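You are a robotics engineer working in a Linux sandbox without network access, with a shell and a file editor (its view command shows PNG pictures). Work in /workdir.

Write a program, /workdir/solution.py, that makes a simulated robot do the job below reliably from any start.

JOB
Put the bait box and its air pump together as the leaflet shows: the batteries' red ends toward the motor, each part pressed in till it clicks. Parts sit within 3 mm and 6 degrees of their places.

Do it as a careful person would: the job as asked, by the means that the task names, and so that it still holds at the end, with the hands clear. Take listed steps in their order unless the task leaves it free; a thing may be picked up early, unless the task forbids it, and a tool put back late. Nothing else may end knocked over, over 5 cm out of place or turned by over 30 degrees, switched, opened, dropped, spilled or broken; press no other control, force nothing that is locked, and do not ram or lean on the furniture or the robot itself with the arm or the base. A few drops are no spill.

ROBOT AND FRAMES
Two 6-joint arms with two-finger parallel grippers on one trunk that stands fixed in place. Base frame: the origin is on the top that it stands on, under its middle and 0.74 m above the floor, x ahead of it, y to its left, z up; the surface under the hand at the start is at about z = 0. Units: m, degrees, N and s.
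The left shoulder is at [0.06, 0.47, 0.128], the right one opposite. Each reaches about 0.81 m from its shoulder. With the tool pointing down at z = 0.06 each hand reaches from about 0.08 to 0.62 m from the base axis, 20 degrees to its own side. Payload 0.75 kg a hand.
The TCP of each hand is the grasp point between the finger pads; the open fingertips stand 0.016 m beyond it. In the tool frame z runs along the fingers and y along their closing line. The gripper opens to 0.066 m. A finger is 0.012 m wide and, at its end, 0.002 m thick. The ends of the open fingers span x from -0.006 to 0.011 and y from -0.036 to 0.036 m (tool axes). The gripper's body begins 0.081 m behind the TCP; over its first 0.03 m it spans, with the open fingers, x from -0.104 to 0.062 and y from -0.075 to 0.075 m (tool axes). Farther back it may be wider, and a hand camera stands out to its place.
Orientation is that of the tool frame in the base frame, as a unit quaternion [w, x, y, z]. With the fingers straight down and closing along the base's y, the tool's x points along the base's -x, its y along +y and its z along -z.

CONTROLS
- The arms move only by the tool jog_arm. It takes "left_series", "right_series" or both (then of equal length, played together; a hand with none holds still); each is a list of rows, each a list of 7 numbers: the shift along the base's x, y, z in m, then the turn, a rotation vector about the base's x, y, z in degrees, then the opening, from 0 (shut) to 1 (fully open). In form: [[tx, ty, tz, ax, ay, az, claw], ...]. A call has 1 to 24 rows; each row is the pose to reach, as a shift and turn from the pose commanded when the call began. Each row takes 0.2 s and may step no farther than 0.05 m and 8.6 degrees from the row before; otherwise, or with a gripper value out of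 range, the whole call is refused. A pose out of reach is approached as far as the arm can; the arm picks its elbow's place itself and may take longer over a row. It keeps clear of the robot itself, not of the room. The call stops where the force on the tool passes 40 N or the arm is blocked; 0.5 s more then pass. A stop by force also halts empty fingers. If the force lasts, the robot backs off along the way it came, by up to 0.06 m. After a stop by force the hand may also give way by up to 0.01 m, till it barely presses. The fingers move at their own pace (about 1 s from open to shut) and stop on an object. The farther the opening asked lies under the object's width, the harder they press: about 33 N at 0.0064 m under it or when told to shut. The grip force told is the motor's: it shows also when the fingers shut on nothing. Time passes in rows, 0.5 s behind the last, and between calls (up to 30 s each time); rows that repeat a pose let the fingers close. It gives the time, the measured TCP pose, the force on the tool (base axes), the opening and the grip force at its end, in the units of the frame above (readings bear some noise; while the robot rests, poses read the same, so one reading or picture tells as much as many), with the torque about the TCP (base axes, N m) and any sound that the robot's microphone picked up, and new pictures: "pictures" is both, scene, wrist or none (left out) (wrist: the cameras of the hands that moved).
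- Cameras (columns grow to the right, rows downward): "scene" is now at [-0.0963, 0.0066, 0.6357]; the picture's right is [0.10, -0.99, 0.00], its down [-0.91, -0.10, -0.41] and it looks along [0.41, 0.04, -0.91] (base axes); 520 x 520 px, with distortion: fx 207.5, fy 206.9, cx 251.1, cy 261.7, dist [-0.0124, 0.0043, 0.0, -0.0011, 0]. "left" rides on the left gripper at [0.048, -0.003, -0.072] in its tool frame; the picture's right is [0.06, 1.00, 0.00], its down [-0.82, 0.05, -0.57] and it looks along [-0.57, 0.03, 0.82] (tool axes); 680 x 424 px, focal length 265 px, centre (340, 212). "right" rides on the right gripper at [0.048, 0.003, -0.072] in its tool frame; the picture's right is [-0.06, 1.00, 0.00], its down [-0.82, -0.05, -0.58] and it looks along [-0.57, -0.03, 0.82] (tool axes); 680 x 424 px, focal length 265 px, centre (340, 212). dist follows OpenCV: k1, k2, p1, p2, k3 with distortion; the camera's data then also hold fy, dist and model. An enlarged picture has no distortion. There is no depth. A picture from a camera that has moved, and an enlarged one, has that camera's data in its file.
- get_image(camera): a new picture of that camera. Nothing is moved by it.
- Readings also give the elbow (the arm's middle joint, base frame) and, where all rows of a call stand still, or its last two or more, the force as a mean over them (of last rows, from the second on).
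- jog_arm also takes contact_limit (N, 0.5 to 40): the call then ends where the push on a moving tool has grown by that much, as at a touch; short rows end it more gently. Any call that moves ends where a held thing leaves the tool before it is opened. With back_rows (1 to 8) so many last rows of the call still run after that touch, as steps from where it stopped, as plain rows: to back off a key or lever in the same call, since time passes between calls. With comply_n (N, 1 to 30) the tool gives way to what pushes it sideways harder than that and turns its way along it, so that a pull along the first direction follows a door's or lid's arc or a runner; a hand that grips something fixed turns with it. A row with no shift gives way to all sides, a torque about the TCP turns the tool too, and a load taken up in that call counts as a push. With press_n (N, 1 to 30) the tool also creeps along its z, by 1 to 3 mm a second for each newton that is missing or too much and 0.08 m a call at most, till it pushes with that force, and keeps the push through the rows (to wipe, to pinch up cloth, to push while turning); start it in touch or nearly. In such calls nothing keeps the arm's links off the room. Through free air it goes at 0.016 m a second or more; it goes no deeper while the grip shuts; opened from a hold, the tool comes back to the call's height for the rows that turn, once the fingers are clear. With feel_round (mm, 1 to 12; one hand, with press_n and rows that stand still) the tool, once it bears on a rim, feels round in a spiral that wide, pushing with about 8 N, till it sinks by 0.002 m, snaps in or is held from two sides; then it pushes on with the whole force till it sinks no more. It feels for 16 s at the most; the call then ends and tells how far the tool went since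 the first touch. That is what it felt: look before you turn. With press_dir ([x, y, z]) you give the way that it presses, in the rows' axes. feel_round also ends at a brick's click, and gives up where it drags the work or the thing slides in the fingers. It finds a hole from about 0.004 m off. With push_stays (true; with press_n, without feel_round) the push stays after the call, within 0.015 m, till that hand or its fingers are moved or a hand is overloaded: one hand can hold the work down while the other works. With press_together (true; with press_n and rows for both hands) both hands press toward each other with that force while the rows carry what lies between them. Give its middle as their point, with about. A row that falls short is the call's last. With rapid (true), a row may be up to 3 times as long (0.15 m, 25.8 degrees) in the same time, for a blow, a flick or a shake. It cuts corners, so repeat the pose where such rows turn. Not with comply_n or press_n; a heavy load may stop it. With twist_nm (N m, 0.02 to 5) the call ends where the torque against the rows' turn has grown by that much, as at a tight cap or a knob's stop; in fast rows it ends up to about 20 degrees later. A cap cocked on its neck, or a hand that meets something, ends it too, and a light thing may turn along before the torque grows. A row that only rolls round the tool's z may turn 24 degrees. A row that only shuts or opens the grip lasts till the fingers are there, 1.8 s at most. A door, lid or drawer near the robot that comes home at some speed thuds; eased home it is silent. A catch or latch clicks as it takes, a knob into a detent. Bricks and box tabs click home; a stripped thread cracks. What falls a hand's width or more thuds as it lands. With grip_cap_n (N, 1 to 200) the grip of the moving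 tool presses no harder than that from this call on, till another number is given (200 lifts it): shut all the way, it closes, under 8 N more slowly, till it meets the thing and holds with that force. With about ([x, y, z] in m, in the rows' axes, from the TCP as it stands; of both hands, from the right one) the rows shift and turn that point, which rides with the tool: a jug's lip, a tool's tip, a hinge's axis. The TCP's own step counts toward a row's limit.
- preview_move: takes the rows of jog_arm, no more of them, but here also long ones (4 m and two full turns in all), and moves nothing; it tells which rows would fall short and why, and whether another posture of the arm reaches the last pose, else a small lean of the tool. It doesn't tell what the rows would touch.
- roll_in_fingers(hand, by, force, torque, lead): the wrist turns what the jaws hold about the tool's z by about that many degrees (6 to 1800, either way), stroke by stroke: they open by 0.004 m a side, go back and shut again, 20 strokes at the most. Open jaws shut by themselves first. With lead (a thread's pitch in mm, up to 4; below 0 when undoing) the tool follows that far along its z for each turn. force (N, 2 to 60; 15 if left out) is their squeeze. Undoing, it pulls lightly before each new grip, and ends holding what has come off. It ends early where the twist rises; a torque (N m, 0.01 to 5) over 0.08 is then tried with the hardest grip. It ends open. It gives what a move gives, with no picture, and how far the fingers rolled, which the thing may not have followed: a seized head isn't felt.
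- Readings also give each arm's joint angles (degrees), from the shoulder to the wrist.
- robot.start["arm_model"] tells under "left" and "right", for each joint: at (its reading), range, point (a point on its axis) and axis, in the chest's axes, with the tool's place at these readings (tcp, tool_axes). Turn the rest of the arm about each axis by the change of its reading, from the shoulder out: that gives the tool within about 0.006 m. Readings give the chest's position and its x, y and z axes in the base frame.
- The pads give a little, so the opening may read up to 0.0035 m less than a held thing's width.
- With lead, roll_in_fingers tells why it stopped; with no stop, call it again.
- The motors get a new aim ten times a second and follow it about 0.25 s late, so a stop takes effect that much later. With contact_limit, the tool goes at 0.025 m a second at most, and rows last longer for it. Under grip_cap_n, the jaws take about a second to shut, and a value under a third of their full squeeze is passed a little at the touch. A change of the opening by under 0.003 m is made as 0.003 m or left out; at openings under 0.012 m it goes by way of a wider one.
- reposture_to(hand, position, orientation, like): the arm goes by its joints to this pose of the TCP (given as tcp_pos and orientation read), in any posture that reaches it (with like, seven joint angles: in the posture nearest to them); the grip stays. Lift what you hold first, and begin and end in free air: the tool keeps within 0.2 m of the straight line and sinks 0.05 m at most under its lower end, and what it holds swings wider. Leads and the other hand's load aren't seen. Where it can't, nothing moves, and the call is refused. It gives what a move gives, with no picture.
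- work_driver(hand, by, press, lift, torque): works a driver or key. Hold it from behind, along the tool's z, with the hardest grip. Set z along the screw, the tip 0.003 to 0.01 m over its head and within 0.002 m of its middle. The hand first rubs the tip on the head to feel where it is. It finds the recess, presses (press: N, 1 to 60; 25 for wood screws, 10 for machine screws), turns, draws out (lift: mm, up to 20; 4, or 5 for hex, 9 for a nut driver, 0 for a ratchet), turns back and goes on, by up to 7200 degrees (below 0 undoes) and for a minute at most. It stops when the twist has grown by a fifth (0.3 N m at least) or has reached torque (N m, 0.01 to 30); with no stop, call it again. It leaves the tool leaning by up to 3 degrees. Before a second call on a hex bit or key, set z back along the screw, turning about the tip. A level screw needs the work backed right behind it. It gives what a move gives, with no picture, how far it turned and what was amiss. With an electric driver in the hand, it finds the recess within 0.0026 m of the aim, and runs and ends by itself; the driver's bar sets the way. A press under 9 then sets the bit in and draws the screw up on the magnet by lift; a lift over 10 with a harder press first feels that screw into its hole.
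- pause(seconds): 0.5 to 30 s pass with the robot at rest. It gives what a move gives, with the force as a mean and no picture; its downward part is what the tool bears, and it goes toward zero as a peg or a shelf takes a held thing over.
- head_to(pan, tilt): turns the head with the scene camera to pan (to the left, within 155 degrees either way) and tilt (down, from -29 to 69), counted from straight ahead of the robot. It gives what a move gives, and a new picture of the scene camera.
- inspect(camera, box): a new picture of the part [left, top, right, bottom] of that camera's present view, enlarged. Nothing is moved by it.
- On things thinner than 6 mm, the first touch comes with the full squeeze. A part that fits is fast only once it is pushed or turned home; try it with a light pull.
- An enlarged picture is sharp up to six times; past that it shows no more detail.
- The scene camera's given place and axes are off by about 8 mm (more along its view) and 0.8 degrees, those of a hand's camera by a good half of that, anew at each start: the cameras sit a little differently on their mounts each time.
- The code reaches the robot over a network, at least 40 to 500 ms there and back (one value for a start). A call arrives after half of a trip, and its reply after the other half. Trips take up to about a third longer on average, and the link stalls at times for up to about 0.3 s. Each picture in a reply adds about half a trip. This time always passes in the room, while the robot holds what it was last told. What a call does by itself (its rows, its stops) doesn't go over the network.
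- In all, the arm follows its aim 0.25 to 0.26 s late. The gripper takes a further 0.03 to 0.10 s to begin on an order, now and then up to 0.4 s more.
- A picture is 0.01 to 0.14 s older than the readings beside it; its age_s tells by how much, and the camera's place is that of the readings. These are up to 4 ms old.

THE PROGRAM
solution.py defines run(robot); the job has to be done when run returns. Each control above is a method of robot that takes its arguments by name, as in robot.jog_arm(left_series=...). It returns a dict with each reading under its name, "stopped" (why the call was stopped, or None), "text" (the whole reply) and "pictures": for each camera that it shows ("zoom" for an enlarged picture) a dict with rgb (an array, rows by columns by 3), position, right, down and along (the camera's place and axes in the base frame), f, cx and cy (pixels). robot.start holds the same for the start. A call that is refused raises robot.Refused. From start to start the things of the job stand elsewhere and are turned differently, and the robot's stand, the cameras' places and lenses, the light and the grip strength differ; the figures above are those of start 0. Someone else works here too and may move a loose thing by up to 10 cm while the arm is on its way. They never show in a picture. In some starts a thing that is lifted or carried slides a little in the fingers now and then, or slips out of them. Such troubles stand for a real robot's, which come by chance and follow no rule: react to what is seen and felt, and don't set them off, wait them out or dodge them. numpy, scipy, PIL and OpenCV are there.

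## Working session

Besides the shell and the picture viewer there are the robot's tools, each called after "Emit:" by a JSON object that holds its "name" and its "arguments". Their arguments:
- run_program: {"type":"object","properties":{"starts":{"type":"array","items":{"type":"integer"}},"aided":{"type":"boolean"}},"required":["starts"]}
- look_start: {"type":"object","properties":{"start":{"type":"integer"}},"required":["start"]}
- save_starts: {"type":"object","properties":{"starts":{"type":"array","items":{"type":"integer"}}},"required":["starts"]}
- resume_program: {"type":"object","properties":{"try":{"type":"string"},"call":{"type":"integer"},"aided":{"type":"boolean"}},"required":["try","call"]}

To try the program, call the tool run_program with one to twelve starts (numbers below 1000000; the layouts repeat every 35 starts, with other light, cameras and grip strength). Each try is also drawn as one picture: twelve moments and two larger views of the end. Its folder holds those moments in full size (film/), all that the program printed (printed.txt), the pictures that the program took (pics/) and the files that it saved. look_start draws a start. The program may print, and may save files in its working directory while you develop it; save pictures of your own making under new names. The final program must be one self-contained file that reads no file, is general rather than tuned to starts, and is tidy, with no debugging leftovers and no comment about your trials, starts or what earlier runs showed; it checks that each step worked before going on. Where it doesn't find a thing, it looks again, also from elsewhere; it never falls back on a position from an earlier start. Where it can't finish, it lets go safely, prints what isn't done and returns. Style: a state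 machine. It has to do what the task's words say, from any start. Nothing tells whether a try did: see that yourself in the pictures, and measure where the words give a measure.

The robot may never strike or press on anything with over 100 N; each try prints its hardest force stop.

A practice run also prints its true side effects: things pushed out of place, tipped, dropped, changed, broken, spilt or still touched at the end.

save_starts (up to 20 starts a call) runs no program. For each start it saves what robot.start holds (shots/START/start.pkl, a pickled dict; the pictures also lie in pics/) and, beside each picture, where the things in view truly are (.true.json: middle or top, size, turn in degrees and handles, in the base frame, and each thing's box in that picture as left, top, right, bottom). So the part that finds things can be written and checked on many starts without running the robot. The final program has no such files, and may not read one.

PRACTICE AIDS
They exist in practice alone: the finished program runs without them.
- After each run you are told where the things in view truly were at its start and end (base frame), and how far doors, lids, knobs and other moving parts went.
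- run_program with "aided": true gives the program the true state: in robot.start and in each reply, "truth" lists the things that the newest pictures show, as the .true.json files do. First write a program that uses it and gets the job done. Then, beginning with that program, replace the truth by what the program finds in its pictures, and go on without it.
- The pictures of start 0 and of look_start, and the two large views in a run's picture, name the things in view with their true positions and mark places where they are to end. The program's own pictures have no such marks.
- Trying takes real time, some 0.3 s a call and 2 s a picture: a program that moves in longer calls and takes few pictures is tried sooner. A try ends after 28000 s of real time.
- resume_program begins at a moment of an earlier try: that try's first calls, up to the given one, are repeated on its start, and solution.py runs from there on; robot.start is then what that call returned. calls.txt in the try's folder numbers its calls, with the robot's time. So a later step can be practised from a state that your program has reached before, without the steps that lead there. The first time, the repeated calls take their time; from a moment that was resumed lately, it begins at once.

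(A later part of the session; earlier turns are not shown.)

```bash
cd /workdir && cat src/d_vision.py src/e_kin.py
```

```text
# ---------------------------------------------------------------- pictures

TABLE_COLOUR = np.array([5.22, 5.01, 4.71])
SWELLING = 0.4  # pixels
WORK_AREA = np.array([[-0.06, -0.54], [0.75, 0.63]])


def soft(value):
    return 0.5 + 0.5 * np.tanh(value)


def tint(logs, colour):
    """How far log RGB values lean to a colour; about zero on the colour's border, one well inside it."""
    red, blue = logs[..., 0] - logs[..., 1], logs[..., 2] - logs[..., 1]
    light = logs.max(-1)
    if colour == GREEN:
        return np.minimum((-red - 0.06) / 0.12, (0.04 - blue) / 0.08)
    if colour == YELLOW:
        return np.minimum((-blue - 1.3 * red - 0.27) / 0.2, (red + 0.12) / 0.08)
    if colour == RED:
        return (red + 0.8 * blue - 0.2) / 0.18
    if colour == BLUE:
        return np.minimum((blue - red - 0.25) / 0.25, (blue - 0.06) / 0.12)
    if colour == WOOD:
        return np.min([(red - blue - 0.28) / 0.12, (red - 0.02) / 0.08, -tint(logs, RED), -tint(logs, YELLOW)], 0)
    if colour == PALE:
        return np.min([(0.35 - np.abs(red - blue)) / 0.14, (red + 0.12) / 0.05, (light - 4.3) / 0.3], 0)
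    return (5.3 - light) / 0.4 - np.maximum(light - logs.min(-1) - 0.2, 0) / 0.16 - np.maximum(-red - 0.1, 0) / 0.1


def camera_frame(picture):
    """The camera's pose as read, with x to the right, y down and z along the view."""
    axes = np.c_[picture['right'], picture['down'], picture['along']]
    return pose(picture['position'], Rotation.from_matrix(axes).as_matrix())


class View:
    """A picture, and the link that stands for its pinhole camera."""

    def __init__(self, picture, camera):
        self.rgb, self.focal = picture['rgb'], picture['f']
        self.centre = np.array([picture['cx'], picture['cy']]) - 0.5
        self.camera, self.frame = camera, camera.frame
        self.logs = np.log(cv2.GaussianBlur(self.rgb.astype(np.float32), (0, 0), 0.6) + 10) - camera.colour_cast
        self.size = np.array(self.rgb.shape[1::-1])
        self.robot = []
        self.masked = np.zeros(self.rgb.shape[:2], np.uint8)

    @property
    def eye(self):
        return self.frame[:3, 3]

    def project(self, points):
        local = carry(inverse(self.frame), points)
        depth = np.maximum(local[..., 2], 0.005)
        return local[..., :2] / depth[..., None] * self.focal + self.centre, depth

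    def rays(self, pixels):
        flat = (np.asarray(pixels, float) - self.centre) / self.focal
        return unit(np.concatenate([flat, np.ones_like(flat[..., :1])], -1)) @ self.frame[:3, :3].T

    def at_height(self, pixels, height):
        rays = self.rays(pixels)
        return self.eye + rays * ((height - self.eye[2]) / np.minimum(rays[..., 2:], -1e-3))

    def grid(self, stride, first=(0, 0), last=None):
        """Pixels a stride apart, from a first cell of the grid to a last one."""
        last = self.size // stride if last is None else last
        return np.stack(np.meshgrid(*map(np.arange, first, last)), -1) * stride

    def over_table(self, pixels, height=0.0):
        spots = self.at_height(pixels, height)[..., :2]
        return self.shows(pixels) & ((spots > WORK_AREA[0]) & (spots < WORK_AREA[1])).all(-1)

    def balance(self):
        """Learn the camera's brightness and colour cast from the wood of the table."""
        pixels = self.grid(4)
        pixels = pixels[self.over_table(pixels) & (self.rays(pixels)[..., 2] < -0.6)]
        logs = self.logs[pixels[:, 1], pixels[:, 0]]
        wood = logs[logs[:, 0] - logs[:, 2] > 0.28]
        if len(wood) > 200:
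            cast = (np.median(wood, 0) - TABLE_COLOUR).astype(np.float32)
            self.logs, self.camera.colour_cast = self.logs - cast, self.camera.colour_cast + cast

    def mask(self, points):
        """Leave out the part of the picture that the hull of these points covers."""
        hull = cv2.convexHull(np.clip(self.project(points)[0], -9000, 9000).astype(np.int32))
        cv2.fillConvexPoly(self.masked, hull, 1)
        cv2.polylines(self.masked, [hull], True, 1, 7)

    def shows(self, pixels, margin=4):
        inside = ((pixels >= margin) & (pixels < self.size - margin)).all(-1)
        spots = np.clip(pixels, 0, self.size - 1).astype(int)
        return inside & (self.masked[spots[..., 1], spots[..., 0]] == 0)


@dataclass
class Edges:
    """The visible outline points of some bodies in one view."""
    view: View
    points: np.ndarray
    normals: np.ndarray
    inside: np.ndarray
    outside: np.ndarray
    length: float

    def projected(self):
        """Pixels, outward directions in the picture, and pixels per metre."""
        pixels, depth = self.view.project(self.points)
        local = self.normals @ self.view.frame[:3, :3]
        return pixels, unit(local[:, :2]), self.view.focal / depth

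    def slopes(self, pivot):
        """How each point moves along its outward direction, in pixels, when the bodies are nudged about the pivot."""
        pixels, outward, scale = self.projected()
        slant = (outward * (pixels - self.view.centre)).sum(1) / self.view.focal
        gradient = (np.c_[outward, -slant] * scale[:, None]) @ self.view.frame[:3, :3].T
        return np.c_[gradient, np.cross(self.points - pivot, gradient)]

    def response(self, reach):
        """For each point and each offset within reach: how well an edge there fits the colours expected."""
        pixels, outward, _ = self.projected()
        offsets = np.arange(-reach - 3, reach + 4)
        spots = (pixels[:, None] + offsets[:, None] * outward[:, None]).astype(np.float32)
        along = (outward[:, None, ::-1] * (1, -1)).astype(np.float32)
        logs = np.mean([cv2.remap(self.view.logs, spots + k * along, None, cv2.INTER_LINEAR,
                                  borderMode=cv2.BORDER_REPLICATE) for k in (-1, 0, 1)], 0)
        values = np.exp(logs / 2)
        strength = norm(values[:, 4:-2] - values[:, 2:-4])
        inner, outer = (logs[:, :-6] + logs[:, 1:-5]) / 2, (logs[:, 6:] + logs[:, 5:-1]) / 2
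        match = np.zeros_like(strength)
        for colour in np.unique(self.inside):
            rows = self.inside == colour
            own, beyond = tint(inner[rows], colour), tint(outer[rows], colour)
            match[rows] = soft(3 * own + 1) * soft(3 * (own - beyond) - 2) * soft(2 + (colour == DARK) * 2 - 2 * beyond)
        for colour in set(self.outside) & set(VIVID):
            rows = self.outside == colour
            match[rows] *= 0.15 + 0.85 * soft(2 * tint(outer[rows], colour) + 1.5)
        return strength, match * np.tanh(strength / 0.8) * self.view.shows(spots[:, 3:-3])

    def candidates(self, reach):
        """Offsets and scores of the three best edges near each point."""
        strength, score = self.response(reach)
        before, middle, after = strength[:, :-2], strength[:, 1:-1], strength[:, 2:]
        peaks = np.where((middle >= before) & (middle > after), score[:, 1:-1], 0)
        best = np.argsort(-peaks, axis=1)[:, :3]
        before, middle, after, peaks = (np.take_along_axis(a, best, 1) for a in (before, middle, after, peaks))
        fine = 0.5 * (before - after) / np.minimum(before - 2 * middle + after, -1e-6)
        return best - reach + 1 + np.clip(fine, -0.5, 0.5), peaks


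def visible_edges(view, bodies, others):
    """The outline of the bodies where it stands against another colour and nothing hides it."""
    depth = min(max(norm(body.frame[:3, 3] - view.eye), 0.1) for body in bodies)
    step = np.clip(5 * depth / view.focal, 1.2 * MM, 4 * MM)
    points, normals, inside = (np.concatenate(a) for a in zip(*[body.outline(view.eye, step) for body in bodies]))
    pixels, depth = view.project(points)
    near = view.shows(pixels) & (depth > 0.02)
    points, normals, inside = points[near], normals[near], inside[near]
    one_pixel = normals * depth[near, None] / view.focal
    beside, within = points + 0.3 * MM * normals + 1.5 * one_pixel - view.eye, points - 3 * one_pixel - view.eye
    met, outside = cast([*bodies, *others, *view.robot], view.eye, unit(beside))
    keep = (met > norm(beside) - 2.5 * MM) & (outside != inside) & ~((outside == ROBOT) & (inside == DARK))
    met, _ = cast([*others, *view.robot], view.eye, unit(within))
    keep &= (met > norm(within) - 2.5 * MM) & ((inside != OTHER) | np.isin(outside, VIVID))
    keep &= np.isin(inside, VIVID) | (outside != NOTHING) | view.over_table(pixels[near])
    own = cast(bodies, view.eye, unit(points - normals * 0.5 * MM - view.eye))[1]
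    keep &= (own == inside) | (own == NOTHING)
    plain = inside == OTHER
    normals[plain], inside[plain], outside[plain] = -normals[plain], outside[plain], OTHER
    return Edges(view, points[keep], normals[keep], inside[keep], outside[keep], step)


# ---------------------------------------------------------------- fitting shapes to pictures

@dataclass
class Fit:
    """A fitted pose, with the share and the length of the visible outline that lie on edges there."""
    frame: np.ndarray
    evidence: np.ndarray
    share: float
    length: float


def coarse_step(outlines, pivot, covariance, random):
    """Search the prior's range at random for the nudge that lays the outlines on matching edges."""
    spread = np.linalg.cholesky(covariance)
    tables = []
    for edges in outlines:
        slopes = edges.slopes(pivot)
        reach = int(np.clip(2.5 * np.percentile(norm(slopes @ spread), 80), 6, 90))
        tables.append((slopes, reach, edges.response(reach)[1].astype(np.float32)))
    best = np.zeros((1, 6))
    for width in (1.0, 0.5, 0.25, 0.12, 0.06):
        trials = np.vstack([best, best[random.integers(len(best), size=700)] + width * random.normal(size=(700, 6))])
        total = -0.004 * (trials ** 2).sum(1) * sum(len(slopes) for slopes, _, _ in tables)
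        for slopes, reach, score in tables:
            blur = max(1.0, width * reach / 8)
            widened = cv2.GaussianBlur(cv2.dilate(score, np.ones((1, 2 * int(blur / 2) + 1), np.uint8)),
                                       (2 * int(3 * blur) + 1, 1), blur)
            offsets = np.rint(trials @ (slopes @ spread).T).astype(int)
            found = widened[np.arange(len(slopes)), np.clip(offsets + reach, 0, 2 * reach)]
            total += (found * (np.abs(offsets) <= reach)).sum(1)
        best = trials[np.argsort(-total)[:12]]
    return spread @ best[0]


def fit(bodies, frame, prior, views, others=(), search=True):
    """Move bodies that ride on a frame until their outlines lie on the pictures' edges.

    The prior is the information on the frame as given; the evidence returned is that of the pictures alone.
    Blur makes outlines look a little swollen or shrunk, which is fitted along as a seventh unknown.
    """
    start, result = frame, Fit(frame, np.zeros((6, 6)), 0.0, 0.0)
    mounts = [inverse(frame) @ body.frame for body in bodies]

    def outlines():
        moved = [body.at(frame @ mount) for body, mount in zip(bodies, mounts)]
        return [edges for edges in (visible_edges(view, moved, others) for view in views) if len(edges.points) > 3]

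    random = np.random.default_rng(0)
    for narrowing in (1.0, 0.15) if search else ():
        if seen := outlines():
            frame = nudged(frame, coarse_step(seen, frame[:3, 3], np.linalg.inv(prior) * narrowing, random))
    for reach, widths in ((10, (5, 4, 3, 2)), (6, (3, 2, 1.5, 1)), (4, (1.5, 1, 1, 1))):
        if not (seen := outlines()):
            return result
        slopes = np.pad(np.vstack([edges.slopes(frame[:3, 3]) for edges in seen]), ((0, 0), (0, 1)), constant_values=1)
        offsets, scores = (np.vstack(a) for a in zip(*[edges.candidates(reach) for edges in seen]))
        noise = np.concatenate([np.hypot(0.5, 0.2 * MM * edges.projected()[2]) for edges in seen])
        lengths = np.concatenate([np.full(len(edges.points), edges.length) for edges in seen])
        step, behind, known = np.zeros(7), np.r_[difference(frame, start), 0], block_diag(prior, SWELLING ** -2)
        for width in widths:
            misses = offsets - (slopes @ step)[:, None]
            likely = scores * np.exp(-0.5 * (misses / (1.3 * width * noise[:, None])) ** 2)
            likely /= likely.sum(1, keepdims=True) + 0.15
            weight = likely.sum(1) * lengths / 0.012 / noise ** 2
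            evidence = slopes.T @ (slopes * weight[:, None])
            pull = slopes.T @ ((likely * misses).sum(1) * lengths / 0.012 / noise ** 2)
            step += np.linalg.solve(evidence + known, pull - known @ (behind + step))
        frame = nudged(frame, step[:6])
        evidence = evidence[:6, :6] - np.outer(evidence[6, :6], evidence[6, :6]) / (evidence[6, 6] + known[6, 6])
        close = ((np.abs(offsets - (slopes @ step)[:, None]) < 2.2 * noise[:, None]) & (scores > 0.15)).any(1)
        result = Fit(frame, evidence, lengths[close].sum() / lengths.sum(), lengths[close].sum())
    return result



# ---------------------------------------------------------------- what is believed about poses

class Belief:
    """One Kalman filter over all links: the arms' errors, the cameras' mounts and the poses of the things."""

    def __init__(self):
        self.links, self.covariance = [], np.zeros((0, 0))

    def enrol(self, link):
        self.links.append(link)
        self.covariance = np.pad(self.covariance, (0, 6))
        return slice(len(self.covariance) - 6, len(self.covariance))

    def correct(self, slopes, prior, step, evidence):
        """Take in a fit that began with this prior and moved by this step."""
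        gain = self.covariance @ slopes.T @ prior
        self.covariance -= gain @ (np.linalg.inv(prior) - np.linalg.inv(prior + evidence)) @ gain.T
        self.covariance = (self.covariance + self.covariance.T) / 2
        for link in self.links:
            error = gain[link.rows] @ step
            link.place = link.place @ pose(error[:3], turn(error[3:]))


class Link:
    """A frame that hangs at an uncertain place on its parent and may move on from there in a known way."""

    def __init__(self, belief, parent, place, covariance):
        self.belief, self.motion, self.pivot = belief, pose(), np.zeros(3)
        self.rows = belief.enrol(self)
        self.hang(parent, place, covariance)

    def hang(self, parent, place, covariance):
        """Forget the old place; the covariance is given in the parent's axes."""
        self.parent, self.place = parent, place
        self.fade(0.0)
        self.loosen(covariance)

    def fade(self, memory):
        self.belief.covariance[self.rows] *= memory
        self.belief.covariance[:, self.rows] *= memory

    def loosen(self, covariance):
        """Allow for more shift, and for more turn about the pivot."""
        axes = np.kron(np.eye(2), self.place[:3, :3].T)
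        axes[:3, 3:] = np.cross(self.pivot, self.place[:3, :3]).T
        self.belief.covariance[self.rows, self.rows] += axes @ covariance @ axes.T

    @property
    def origin(self):
        return self.parent.frame @ self.place if self.parent else self.place

    @property
    def frame(self):
        return self.origin @ self.motion

    def slopes(self, pivot):
        """How a point that rides on the link shifts, and the link turns, with each error of the belief."""
        result = self.parent.slopes(pivot) if self.parent else np.zeros((6, len(self.belief.covariance)))
        origin = self.origin
        axes = origin[:3, :3]
        result[:, self.rows] = np.block([[axes, np.cross(axes.T, pivot - origin[:3, 3]).T], [0 * axes, axes]])
        return result


class Camera(Link):
    colour_cast = 0


class Thing(Link):
    """A part or an obstacle. Its parent is a hand, the part that it sits in, or None on the table."""

    def __init__(self, belief, name):
        super().__init__(belief, None, pose(), spread(0, 0))
        self.name, self.found, self.doubted = name, False, False
        self.seat, self.seated = None, False

    @property
    def root(self):
        """The thing on the table or in a hand that this one rides on, or the thing itself."""
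        return self.parent.root if isinstance(self.parent, Thing) else self

    def put(self, parent, frame, covariance):
        self.hang(parent, inverse(parent.frame) @ frame if parent else frame, covariance)

    @property
    def body(self):
        return Body(self.name, SHAPES[self.name], self.frame)


# ---------------------------------------------------------------- arm kinematics

DOWN = np.diag([-1.0, 1.0, -1.0])


def pointing(yaw, pitch=0.0):
    """Tool axes: fingers down, then leaned by pitch about the closing line, then turned by yaw."""
    return turn(yaw * Z) @ turn(-pitch * Y) @ DOWN


def chain(places, angles):
    """The frames of an arm's six links, the last of which is the tool's."""
    steps = [place @ pose(axes=turn(axis * angle)) for place, axis, angle in zip(places, Kinematics.AXES, angles)]
    return list(itertools.accumulate(steps, np.matmul))


class Kinematics:
    """The ideal arm: swing, shoulder, elbow, forearm roll, wrist pitch and spin, sized by the robot's own model."""
    AXES = (Z, Y, Y, Z, Y, Z)

    def __init__(self, model, chest):
        joints = [0, 1, 3, 4, 5, 6]
        shoulder, elbow, wrist = np.array(model['point'])[[1, 3, 5]]
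        self.shoulder = shoulder + chest
        self.upper, self.fore, self.hand = norm(np.diff([shoulder, elbow, wrist, model['tcp']], axis=0))
        outward = np.cross(model['axis'][1], Z)
        crank = np.arctan2((elbow - shoulder) @ outward, (elbow - shoulder)[2]) - model['at'][1] * DEG
        self.limits = np.radians(model['range'])[joints] + crank * np.c_[[0, 1, -1, 0, 0, 0]]
        self.places = [pose(self.shoulder), pose(), pose(self.upper * Z), pose(self.fore * Z), pose(), pose(self.hand * Z)]

    def tool(self, angles):
        return chain(self.places, angles)[-1]

    def levers(self, angles):
        """How fast the tool rises as each joint turns."""
        links = chain(self.places, angles)
        return np.array([np.cross(link[:3, :3] @ axis, links[-1][:3, 3] - link[:3, 3])[2] for link, axis in zip(links, self.AXES)])

    def solve(self, tools):
        """Joint angles for tool poses, elbow up and wrist unflipped, and the reach that the arm has to spare."""
        fingers, closing = tools[..., :3, 2], tools[..., :3, 1]
        wrist = tools[..., :3, 3] - self.hand * fingers - self.shoulder
        swing, flat, span = np.arctan2(wrist[..., 1], wrist[..., 0]), norm(wrist[..., :2]), norm(wrist)
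        lift = np.arccos(np.clip((self.upper ** 2 + span ** 2 - self.fore ** 2) / (2 * self.upper * span), -1, 1))
        bend = np.arccos(np.clip((span ** 2 - self.upper ** 2 - self.fore ** 2) / (2 * self.upper * self.fore), -1, 1))
        upper = np.arctan2(flat, wrist[..., 2]) - lift
        across = np.stack([-np.sin(swing), np.cos(swing), 0 * swing], -1)
        along = np.stack([np.sin(upper + bend) * np.cos(swing), np.sin(upper + bend) * np.sin(swing),
                          np.cos(upper + bend)], -1)
        hinge = unit(np.cross(along, fingers))
        roll = np.arctan2((np.cross(across, hinge) * along).sum(-1), (across * hinge).sum(-1))
        spin = np.arctan2((np.cross(hinge, closing) * fingers).sum(-1), (hinge * closing).sum(-1))
        pitch = np.arccos(np.clip((along * fingers).sum(-1), -1, 1))
        return np.stack([swing, upper, bend, roll, pitch, spin], -1), self.upper + self.fore - span

    def forearm(self, tools):
        """Where the elbow and the wrist are at these tool poses."""
        swing, upper = np.moveaxis(self.solve(tools)[0][..., :2], -1, 0)
        way = np.stack([np.sin(upper) * np.cos(swing), np.sin(upper) * np.sin(swing), np.cos(upper)], -1)
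        return self.shoulder + self.upper * way, tools[..., :3, 3] - self.hand * tools[..., :3, 2]
```

```bash
cd /workdir && cat src/f_arm.py
```

```text
# ---------------------------------------------------------------- the robot

OPEN = 0.066
UNEXPLAINED = spread(0.7 * MM, 0.2 * DEG)
SHAKEN = spread(3 * MM, 1 * DEG)
AS_LENGTH = np.array([1, 1, 1, 0.2, 0.2, 0.2])
PLAY = np.array([0.09, 0.62, 0.28, 0.15, 0.16, 0.14]) * DEG
STIFFNESS = np.array([350, 350, 350, 55, 55, 55])
SINK_STEP = 2 * MM


class Trouble(Exception):
    """A step did not go as planned."""


class OutOfReach(Trouble):
    """A move was not begun, because the robot foresaw that it would fall short."""


def quaternion_pose(position, wxyz):
    return pose(position, Rotation.from_quat(np.roll(wxyz, -1)).as_matrix())


class Arm:
    """One arm with its gripper and camera. Goals are true poses; the belief turns them into readings."""

    def __init__(self, rig, side):
        self.rig, self.side, start = rig, side, rig.robot.start
        self.kinematics = Kinematics(start['arm_model'][side], np.array(start['chest position']))
        doubts = [spread(2.5 * MM, (0.4 + 0.6 * Z) * DEG)]
        doubts += [spread(0.3 * MM, (0.1 + offset * axis) * DEG)
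                   for offset, axis in zip((0.6, 0.6, 3.5, 3.5, 3.5), Kinematics.AXES[1:])]
        self.joints = []
        for place, doubt in zip(self.kinematics.places, doubts):
            self.joints.append(Link(rig.belief, self.joints[-1] if self.joints else None, place, doubt))
        self.tool = Link(rig.belief, self.joints[-1], pose(), UNEXPLAINED)
        self.reading = quaternion_pose(self.read('tcp_pos'), self.read('orientation'))
        mount = inverse(self.reading) @ camera_frame(start['pictures'][side])
        self.camera = Camera(rig.belief, self.tool, mount, spread(3.5 * MM, 0.5 * DEG))
        self.opening, self.load, self.angles = OPEN, None, None
        self.slack, self.strain, self.shunned = 0 * PLAY, 0 * PLAY, []
        self.track()

    def read(self, name):
        return self.rig.readings[f'{self.side}_{name}']

    def track(self):
        """Follow the readings. What the joint errors don't explain is forgotten as the hand moves on."""
        reading = quaternion_pose(self.read('tcp_pos'), self.read('orientation'))
        memory = np.exp(-norm(difference(reading, self.reading) * AS_LENGTH) / 0.15)
        self.reading, self.angles = reading, self.kinematics.solve(reading)[0]
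        for joint, axis, angle in zip(self.joints, Kinematics.AXES, self.angles):
            joint.motion = pose(axes=turn(axis * angle))
        self.tool.place = nudged(pose(), memory * difference(self.tool.place, pose()))
        self.tool.fade(memory)
        self.tool.loosen((1 - memory ** 2) * UNEXPLAINED)

    def links_at(self, angles):
        """The true frames of the links at these joint readings."""
        return chain([joint.place for joint in self.joints], angles)

    def fingers(self, opening=None):
        opening = self.read('grip_width') if opening is None else opening
        return [Finger(side, opening) for side in (1, -1)]

    def bodies(self):
        """A rough model of the arm, for what it hides in a picture."""
        width = self.read('grip_width') / MM / 2
        fingers = [block(ROBOT, xs, (side * width, side * (width + thick)), zs) for side in (1, -1)
                   for xs, thick, zs in (((-8, 12), 7, (-4, 16)), ((-18, 18), 16, (-30, -4)), ((-28, 30), 27, (-76, -30)))]
        hand = Body('hand', [*HAND, *fingers, block(ROBOT, (-112, -55), (-26, 26), (-138, -81))], self.tool.frame)
        beam = [block(ROBOT, (-45, 45), (-45, 45), (-40, 335))]
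        return [hand, *(Body('arm', beam, self.joints[k].frame) for k in (1, 2))]

    def posture_for(self, goal):
        """The joint readings at which the tool truly is at the goal."""
        reading = goal
        for _ in range(4):
            reading = reading @ inverse(self.links_at(self.kinematics.solve(reading)[0])[-1] @ self.tool.place) @ goal
        return self.kinematics.solve(reading)[0]

    def rows(self, frames, origin):
        """Rows of a jog, whose rotation vectors run on past a half turn."""
        steps = np.array([difference(frame, origin) for frame in frames])
        for before, vector in zip(steps[:, 3:], steps[1:, 3:]):
            vector[:] = min(vector, vector - 2 * np.pi * unit(vector), key=lambda choice: norm(choice - before))
        return [[*map(float, step / (1, 1, 1, DEG, DEG, DEG)), self.opening / OPEN] for step in steps]

    def drive(self, postures, push=None):
        """Pass through joint postures, taking up each joint's play wherever it turns round.

        With a push, the soft joints are wound up so that the tool bears straight down with that force.
        """
        frames, last = [self.kinematics.tool(self.angles + self.slack + self.strain)], self.angles
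        for posture in postures:
            self.slack, last = np.clip(self.slack + 5 * (posture - last), -PLAY, PLAY), posture
            command = posture + self.slack - (push or 0) * self.kinematics.levers(posture) / STIFFNESS
            frames += line(frames[-1], self.kinematics.tool(command), 0.045, 8 * DEG)
        for first in range(1, len(frames), 20):
            reply = self.rig.call('jog_arm', **{f'{self.side}_series': self.rows(frames[first:first + 20], frames[first - 1])})
            if reply['stopped'] or 'out of reach' in reply['text']:
                self.slack, self.strain = 0 * PLAY, 0 * PLAY
                raise Trouble(f'the {self.side} arm {reply["stopped"] or "fell short"}')
        self.strain = 0 * PLAY if push is None else command - self.angles - self.slack

    def reaches(self, postures):
        """Whether the robot would let the arm pass through these postures."""
        picks = np.unique(np.linspace(0, len(postures) - 1, 24).astype(int))
        rows = self.rows([self.kinematics.tool(postures[k]) for k in picks], self.reading)
        return 'fall short' not in self.rig.call('preview_move', **{f'{self.side}_series': rows})['text']

    def move(self, goal, pace=0.02):
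        """Go along a straight line."""
        frames = line(self.reading, self.kinematics.tool(self.posture_for(goal)), pace, 5 * DEG)
        self.drive(self.kinematics.solve(np.array(frames))[0])

    def settle(self, goal, sideways=0.6 * MM, upright=2 * MM, angle=0.5 * DEG):
        """Work against the joints' friction till the hand is at the goal."""
        for _ in range(7):
            error = difference(goal, self.tool.frame)
            if norm(error[:2]) < sideways and abs(error[2]) < upright and norm(error[3:]) < angle:
                return
            self.move(goal, pace=0.012)
            if goal[2, 3] < self.tool.frame[2, 3] - 3 * MM and self.read('force')[2] > 15:
                raise Trouble(f'the {self.side} hand met something')

    def sink(self, goal, limit, beyond=0.0):
        """Go down the vertical through the goal, pushing harder where held up, and unload again.

        It ends at a click, at the limit of force, or that far beyond the goal; it tells whether it clicked.
        """
        push, clicks = 0.0, self.rig.clicks
        for _ in range(120):
            height = self.tool.frame[2, 3] - goal[2, 3]
            if self.rig.clicks > clicks or height < -beyond or push > limit + 2 or self.read('force')[2] > 36:
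                break
            self.drive([self.posture_for(shifted(goal, (height - SINK_STEP) * Z))], min(push, limit))
            missing = self.tool.frame[2, 3] - goal[2, 3] - height + SINK_STEP
            push = max(push + min(1.3 * missing / (self.kinematics.levers(self.angles) ** 2 / STIFFNESS).sum(), 3.5), 0)
        self.drive([self.angles] * 2)
        return self.rig.clicks > clicks

    def grip(self, opening):
        self.opening = float(np.clip(opening, 0, OPEN))
        self.drive([self.angles])


class Rig:
    """The robot, its latest readings and the belief."""

    def __init__(self, robot):
        self.robot, self.readings, self.belief = robot, dict(robot.start), Belief()
        self.arms = [Arm(self, side) for side in ('left', 'right')]
        self.scene = Camera(self.belief, None, pose(), spread(0, 0))
        self.clicks = 0

    def call(self, control, **arguments):
        try:
            reply = getattr(self.robot, control)(**arguments)
        except self.robot.Refused as refusal:
            raise Trouble(f'{control} was refused: {refusal}') from refusal
        self.readings.update(reply)
        self.clicks += any(sound in str(reply.get('heard')) for sound in ('snap', 'click'))
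        for arm in self.arms:
            arm.track()
        return reply

    def turn_head(self, pan, tilt):
        picture = self.call('head_to', pan=pan, tilt=tilt)['pictures']['scene']
        self.scene.hang(None, camera_frame(picture), spread(10 * MM, 0.8 * DEG))
        self.overview = View(picture, self.scene)
        self.overview.balance()

    def hand_view(self, arm):
        view = View(self.call('get_image', camera=arm.side)['pictures'][arm.side], arm.camera)
        view.robot = [body for other in self.arms if other is not arm for body in other.bodies()]
        for finger in arm.fingers():
            for hull in finger.hulls:
                view.mask(carry(arm.tool.frame, hull))
        return view

    def scene_view(self, points, margin=8):
        """An enlarged scene picture that covers these points."""
        self.overview.frame = self.scene.frame
        pixels, size = self.overview.project(points)[0], self.overview.size
        half = np.clip(np.ptp(pixels, axis=0).max() / 2 + margin, size.min() / 12, size.min() / 2)
        centre = np.clip((pixels.min(0) + pixels.max(0)) / 2, half, size - half)
        box = [int(value) for value in np.r_[centre - half, centre + half]]
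        view = View(self.call('inspect', camera='scene', box=box)['pictures']['zoom'], self.scene)
        view.robot = [body for arm in self.arms for body in arm.bodies()]
        return view

    def measure(self, link, body, view, others, share=0.6, search=True, again=True):
        """Fit a body that rides on a link to a view, and learn from the fit if it is a good one.

        Returns whether the body is there, or None if the view shows too little of it to tell.
        """
        view.frame, pivot = view.camera.frame, body.frame[:3, 3]
        slopes = link.slopes(pivot) - view.camera.slopes(pivot)
        covariance = slopes @ self.belief.covariance @ slopes.T + spread(0.2 * MM, 0.12 * DEG)
        covariance[:3, :3] += np.outer(pivot - view.eye, pivot - view.eye) * 0.005 ** 2
        edges = visible_edges(view, [body], others)
        if len(edges.points) < 8:
            return None
        doubt = np.mean(norm(edges.slopes(pivot) @ np.linalg.cholesky(covariance)) / edges.projected()[2])
        needed = 0.02 + 6 * doubt * search
        if len(edges.points) * edges.length * share < needed:
            return None
        prior = np.linalg.inv(covariance)
        result = fit([body], body.frame, prior, [view], others, search)
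        step = difference(result.frame, body.frame)
        surprising = step @ prior @ step > 30
        if result.share < share or result.length < needed:
            return False
        if surprising and again and result.share > 0.88 and result.length > 0.2:
            for arm in self.arms:
                arm.tool.loosen(SHAKEN)
            return self.measure(link, body, view, others, share, search, again=False)
        if surprising:
            return False
        if again and norm(step * AS_LENGTH) > 0.012:
            # After a long step the slopes are out of date: learn from the view only when they have been taken anew.
            self.belief.correct(slopes, prior, step, 0 * result.evidence)
            return self.measure(link, body.at(link.frame), view, others, share, search, again=False)
        self.belief.correct(slopes, prior, step, result.evidence)
        view.frame = view.camera.frame
        return True
```

```bash
cd /workdir && cat src/g_plan.py
```

```text
# ---------------------------------------------------------------- holds and seats, in mm

PAD = np.array([3, 0, 8]) * MM
STAND_OFF = pose(-0.07 * Z)
LEANS = (0, 15, -15, 30, -30, 42, -42)
HAND_POINTS, HAND_CORNERS = Body('hand', HAND).shell(0.02), Body('hand', HAND).corners()


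def hand_balls(*openings):
    """Centres and radii of balls that cover the hand with its fingers at these openings, in the tool's frame."""
    fingers = np.vstack([Finger(side, opening).shell() for side in (1, -1) for opening in openings])
    return np.vstack([np.c_[fingers, np.zeros(len(fingers))], np.c_[HAND_POINTS, np.full(len(HAND_POINTS), 0.006)]])


@dataclass(eq=False)
class Hold:
    """The tool's pose in a part's frame, the width between the fingers, and how far they open to come and go."""
    frame: np.ndarray
    width: float
    opening: float
    lift: float = 0.045
    toll: float = 0.0

    def __post_init__(self):
        self.balls = hand_balls(self.width, self.opening)


def holds(pad, closing, width, leans=LEANS, towards=-Z, spare=20, **rest):
    """Holds with the pads at a point, leaned about the closing line, with the hand either way round."""
    result = []
    for lean, side in itertools.product(leans, (1, -1)):
        fingers = turn(lean * DEG * closing) @ towards
        axes = np.c_[np.cross(side * closing, fingers), side * closing, fingers]
        frame = pose(np.array(pad) * MM - axes @ PAD, axes)
        result.append(Hold(frame, width * MM, min((width + spare) * MM, OPEN), **rest))
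    return result


def presses(x, y, z, yaws=range(0, 180, 30), opening=0):
    """Holds with the fingertips on a spot."""
    return [hold for yaw in yaws for hold in holds((x, y, z + 8), turn(yaw * DEG * Z) @ Y, opening, LEANS[:3], spare=0)]


def seats(x, y, z, yaws=(0,)):
    return np.array([pose(np.array([x, y, z]) * MM, turn(yaw * DEG * Z)) for yaw in yaws])


HOLDS = {
    'box': holds((0, 66, 70), Y, 8) + holds((0, -66, 70), Y, 8),
    'lid': holds((10, -14, 26), X, 12),
    'pump': holds((54, 0, 28), Y, 40) + holds((61, 11, 41), X, 42, (-33, -39, -45, -51, -57))
            + holds((48, 8, 22), Z, 44, (0, 20, -20), towards=-Y),
    'battery': holds((0, 0, 0), Y, 26) + holds((0, 0, 0), X, 50, toll=0.5),
    'cover': holds((0, 0, 20), Y, 40),
    'pipe': holds((0, 58, 132), X, 14, lift=0.08)
            + [hold for side in (1, -1) for hold in (
                *holds((3 * side, 0, 96), side * Y, 6, (35, 45, 55, 90, 125, 135, 145), lift=0.08, toll=5),
                *holds((3 * side, 15, 133), Z, 14, (0, 20, -20, 45, -45), towards=-side * X, toll=1))],
    'plug': [hold for yaw in range(0, 180, 30) for hold in holds((0, 0, 22), turn(yaw * DEG * Z) @ X, 21.5, LEANS[:5])],
}
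PRESSES = {'lid': presses(10, -6, 38), 'pump': presses(3, 0, 10), 'battery': presses(0, 0, 12.4, [0], opening=8),
           'cover': presses(0, 0, 33.5), 'pipe': presses(0, 66, 140), 'plug': presses(0, 0, 29)}
SEATS = {
    'lid': ('box', [seats(0, 0, 78, (0, 180))]),
    'pump': ('lid', [seats(0, 38, 14)]),
    'battery': ('pump', [seats(5.5, 0, 23), seats(-49.5, 0, 23)]),
    'cover': ('pump', [seats(-22, 0, 10, (0, 180))]),
    'pipe': ('pump', [seats(61, -66, -68)]),
    'plug': ('lid', [seats(-52, -26, 6, range(0, 360, 30))]),
}
IN_STAND = pose(0.0088 * Z, turn(-3 * DEG * X))
RESTS = {'pump': [pose(), pose(0.02 * Z, turn(90 * DEG * X))], 'battery': [pose(0.013 * Z)],
         'pipe': [*(pose((-0.08 * side, 0, 0.008), turn(side * 90 * DEG * Y)) for side in (1, -1)),
                  pose(0.14 * Z, turn(np.pi * Y))]}
RELAY, HOPELESS = 2.0, 50.0
SHRUG = np.array([0, -1, 0, 0, 1, 0]) * DEG
LOW_THINGS = Body('low things', [block(OTHER, (-100, 800), (-600, 600), (-40, 40))])
RELAY_GRID = np.arange(0.12, 0.46, 0.05), np.arange(-0.33, 0.34, 0.055), range(0, 360, 30)
SITE_GRID = np.arange(0.15, 0.33, 0.025), np.arange(-0.15, 0.11, 0.025), range(0, 180, 15)


# ---------------------------------------------------------------- planning

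def clearance(points, radii, bodies, table=True, ample=0.04):
    """The least gap, up to an ample one, that balls round the points of each row leave to the table and the bodies."""
    flat, reach = points.reshape(-1, 3), ample + np.max(radii)
    x, y, z = flat.T.copy()
    gaps = z.copy() if table else np.full(len(flat), reach)
    for body in bodies:
        low, high = body.corners().min(0) - reach, body.corners().max(0) + reach
        near = np.nonzero((x > low[0]) & (x < high[0]) & (y > low[1]) & (y < high[1]) & (z < high[2]))[0]
        if len(near):
            gaps[near] = np.minimum(gaps[near], body.distance(flat[near]))
    return np.minimum((gaps.reshape(points.shape[:-1]) - radii).min(-1), ample)


def arm_clearance(arm, tools, balls, bodies):
    """The gap that the forearm, and balls that ride on the tool, leave at each tool pose."""
    elbows, wrists = arm.kinematics.forearm(tools)
    forearm = np.stack([elbows + share * (wrists - elbows) for share in np.linspace(0.4, 1, 5)], -2)
    return np.minimum(clearance(carry(tools, balls[..., :3]), balls[..., 3], bodies), clearance(forearm, 0.045, bodies))


def strain(arm, tools):
    """How awkward these tool poses are for an arm; infinite where it can't take them."""
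    angles, spare = arm.kinematics.solve(tools)
    low, high = arm.kinematics.limits.T
    room = np.minimum(angles - low, high - angles) / DEG - (5, 5, 0, 14, 9, 14)
    lean = np.arccos(np.clip(-tools[..., 2, 2], -1, 1)) / DEG
    cost = (lean / 35) ** 2 + (np.maximum(0.07 - spare, 0) / 0.035) ** 2 + (angles[..., 3] / (70 * DEG)) ** 2
    cost += (np.maximum(1 - room / 12, 0) ** 2).sum(-1) + (np.maximum(40 - angles[..., 4] / DEG, 0) / 15) ** 2
    for frame, toll in arm.shunned:
        near = (norm(tools[..., :3, 3] - frame[:3, 3]) < 0.03) & ((tools[..., :3, :3] * frame[:3, :3]).sum((-1, -2)) > 2.95)
        cost += np.where(near, toll, 0)
    able = (spare > 0.012) & (room > 0).all(-1) & (angles[..., 4] > 15 * DEG) & (np.abs(angles[..., 3]) < 100 * DEG)
    return np.where(able & (lean < 62) & (np.abs(tools[..., 2, 1]) < 0.35), cost, np.inf)


def effort(arms, choices, frames, bodies=()):
    """The cost of taking or setting down a part, indexed by arm, by the part's pose and by hold.

    It covers the hand in touch, standing off and lifted, and how near it comes to any bodies given.
    """
    tools = np.array(frames)[:, None] @ np.array([hold.frame for hold in choices])
    stations = np.array([tools, tools @ STAND_OFF, np.array([pose(hold.lift * Z) for hold in choices]) @ tools])
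    costs = np.array([strain(arm, stations).max(0) for arm in arms]) + [hold.toll for hold in choices]
    costs[:, (tools[..., 2, :3] @ HAND_CORNERS.T).min(-1) + tools[..., 2, 3] < 0.007] = np.inf
    for arm, table in zip(arms, costs) if bodies else ():
        able = np.nonzero(np.isfinite(table))
        if len(able[0]):
            balls = np.array([hold.balls for hold in choices])[able[1]]
            gaps = arm_clearance(arm, stations[:, able[0], able[1]], balls, bodies).min(0)
            table[able] += np.where(gaps > 0.001, (np.maximum(0.012 - gaps, 0) / 0.008) ** 2, np.inf)
    return costs


@dataclass
class Transfer:
    """One arm carries a part to a goal in one hold."""
    cost: float = np.inf
    arm: Arm = None
    hold: Hold = None
    goal: np.ndarray = None


def cheapest(arms, choices, costs, goals):
    a, g, h = np.unravel_index(costs.argmin(), costs.shape)
    return Transfer(costs[a, g, h], arms[a], choices[h], goals[g]) if np.isfinite(costs.min()) else Transfer()


def free_places(name, bodies, xs, ys, yaws):
    """Resting poses of a part on a grid that leave a gap to all bodies, and a cost for narrow gaps."""
    frames = np.array([pose((x, y, 0), turn(yaw * DEG * Z)) @ rest
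                       for x, y, yaw, rest in itertools.product(xs, ys, yaws, RESTS.get(name, [pose()]))]).reshape(-1, 4, 4)
    shell = Body(name, SHAPES[name]).shell(0.03)
    gaps = clearance(carry(frames, shell), 0, bodies, table=False, ample=0.06)
    return frames[gaps > 0.015], ((0.06 - gaps[gaps > 0.015]) / 0.025) ** 2


def relay_costs(there, tolls, finish):
    """By arm, place and hold: the cost of setting a part down and going on from there, in up to three more holds."""
    for _ in range(3):
        costs = there + ((there + finish).min((0, 2)) + tolls + RELAY)[:, None]
        finish = np.minimum(finish, costs.min(1, keepdims=True, initial=np.inf) + RELAY)
    return costs


def next_transfer(arms, name, source, goals, bodies):
    """The transfer that brings a part to one of its goals or, if that is easier, to a place on the way."""
    choices = HOLDS[name]
    take, put = (effort(arms, choices, frames, bodies) for frames in ([source], goals))
    direct = cheapest(arms, choices, take + put, goals)
    if direct.cost < take.min() + put.min() + RELAY + 1 or np.isinf(take.min() + put.min()):
        return direct
    places, tolls = free_places(name, bodies, *RELAY_GRID)
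    finish = put.min(1, keepdims=True)
    rough = relay_costs(effort(arms, choices, places), tolls, finish)
    ranks = np.argsort(rough, axis=1)[:, :6]
    likely = np.unique(ranks[np.isfinite(np.take_along_axis(rough, ranks, 1))])
    if not len(likely):
        return direct
    costs = relay_costs(effort(arms, choices, places[likely], bodies), tolls[likely], finish)
    return min(direct, cheapest(arms, choices, take + costs, places[likely]), key=lambda transfer: transfer.cost)


def seats_on(lids, name, slot=0):
    """The poses that a part may end in, for each pose that the lid may end in."""
    if name == 'lid':
        return lids[:, None]
    parent, slots = SEATS[name]
    return seats_on(lids, parent)[:, :1] @ slots[slot]


def outlook(arms, lids, parts):
    """For each pose that the lid might end in, a rough cost of bringing the parts there."""
    total = np.zeros(len(lids))
    for part in parts:
        choices, goals = HOLDS[part.name], np.swapaxes(seats_on(lids, part.name), 0, 1)[:2]
        take = effort(arms, choices, [part.frame])
        put = np.min([effort(arms, choices, frames) for frames in goals], 0)
        by_relay = np.inf if part.name == 'pipe' else put.min((0, 2)) + RELAY + 2
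        total += np.minimum(np.minimum((take + put).min((0, 2)), by_relay), HOPELESS)
        if part.name not in ('lid', 'pipe'):
            grip = carry(part.frame, choices[0].frame[:3, 3])
            local = np.einsum('kji,kj->ki', lids[:, :3, :3], grip - lids[:, :3, 3])
            total += (np.maximum(0.11 - SHAPES['box'][0].distance(local * (1, 1, 0)), 0) / 0.035) ** 2
    return total


def rehearsal(arms, lid, parts, others):
    """The full cost of bringing the parts, in their order, to a lid that ends at this pose."""
    built, total = [Body('box', SHAPES['box'], shifted(lid, -lid[2, 3] * Z))], 0
    for k, part in enumerate(parts):
        goals = seats_on(lid[None], part.name, sum(body.name == part.name for body in built))[0]
        total += min(next_transfer(arms, part.name, part.frame, goals, [*others, *built, *parts[k + 1:]]).cost, HOPELESS)
        built.append(part.at(goals[0]))
    return total


def best_site(arms, box, parts, others, movable):
    """Where the box should stand for the work: a transfer, which has no arm if it can stay, and the lid's seat."""
    bodies = [*parts, *others]
    places, tolls = free_places('box', bodies, *SITE_GRID)
    places, tolls = np.concatenate([[box], places]), np.r_[0, tolls + 5 + 4 * norm(places[:, :3, 3] - box[:3, 3])]
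    lid_seats = SEATS['lid'][1][0]
    costs = np.array([tolls + outlook(arms, places @ seat, parts) for seat in lid_seats])
    take = effort(arms, HOLDS['box'], [box], bodies)
    tried = []
    for side, k in zip(*np.unravel_index(np.argsort(costs, axis=None), costs.shape)):
        lid, transfer = places[k] @ lid_seats[side], Transfer(0, goal=box)
        if len(tried) > 7 or any(cost < costs[side, k] + 12 for cost, *_ in tried):
            break
        if k and (not movable or any(norm(difference(lid, other) * AS_LENGTH) < 0.05 for *_, other in tried)):
            continue
        if k:
            goals = places[k] @ seats(0, 0, 0, (0, 180))
            transfer = cheapest(arms, HOLDS['box'], take + effort(arms, HOLDS['box'], goals, bodies), goals)
        if transfer.cost < 5:
            tried.append((tolls[k] + rehearsal(arms, lid, parts, others), transfer, lid))
    _, transfer, lid = min(tried, key=lambda trial: trial[0])
    return transfer, inverse(transfer.goal) @ lid


def spaced(arm, corners):
    """Postures along straight lines in joint space, about one row of a jog apart."""
    postures = []
    for first, last in zip(corners, corners[1:]):
        tools = [arm.links_at(first + share * (last - first))[-1] for share in np.linspace(0, 1, 9)]
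        steps = np.array([difference(after, before) for before, after in zip(tools, tools[1:])])
        count = int(8 * max(norm(steps[:, :3]).max() / 0.03, norm(steps[:, 3:]).max() / (6.5 * DEG)) + 0.98)
        postures += [first + (last - first) * (k + 1) / count for k in range(count)]
    return postures or [corners[-1]]


def ways_up(arm, angles):
    """Ways that lead up from a posture, straight at first and then from the shoulder, each with its height."""
    low, high = arm.kinematics.limits.T
    for rise, shrug in ((0, 0), (0, 8), (0, 18), (0, 32), (0.06, 0), (0.06, 18), (0.12, 0), (0.12, 18)):
        above, spare = arm.kinematics.solve(shifted(arm.kinematics.tool(angles), rise * Z))
        if spare > 0.03 or not rise:
            corners = np.clip([above, above + shrug * SHRUG], np.minimum(low + 0.1, angles), np.maximum(high - 0.1, angles))
            yield rise + 0.006 * shrug, [angles, *corners]


def route(arm, goal, bodies):
    """Postures that bring the tool to the goal, going as high as it takes to keep clear."""
    balls = hand_balls(arm.read('grip_width'))
    if arm.load:
        balls = np.vstack([balls, np.pad(arm.load.body.at(arm.load.place).shell(), ((0, 0), (0, 1)))])

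    def gaps(tools):
        return np.array([arm_clearance(arm, np.array(tools), balls, group) for group in (bodies, [LOW_THINGS])]).T

    end_gaps, best, best_slack = gaps([arm.tool.frame, goal]), None, -np.inf
    pairs = itertools.product(ways_up(arm, arm.angles), ways_up(arm, arm.posture_for(goal)))
    for (_, out), (_, back) in sorted(pairs, key=lambda pair: pair[0][0] + pair[1][0]):
        postures = spaced(arm, out + back[::-1])
        ramp = 0.004 * np.arange(len(postures))[:, None]
        need = np.minimum(0.03, np.minimum(end_gaps[0] + ramp, end_gaps[1] + ramp[::-1]))
        found = gaps([arm.links_at(angles)[-1] for angles in postures])
        slack = ((found - need) / (np.maximum(need, 0) + 0.01)).min()
        if slack > best_slack:
            best, best_slack = postures, slack
        if slack > -0.12:
            break
    return best
```

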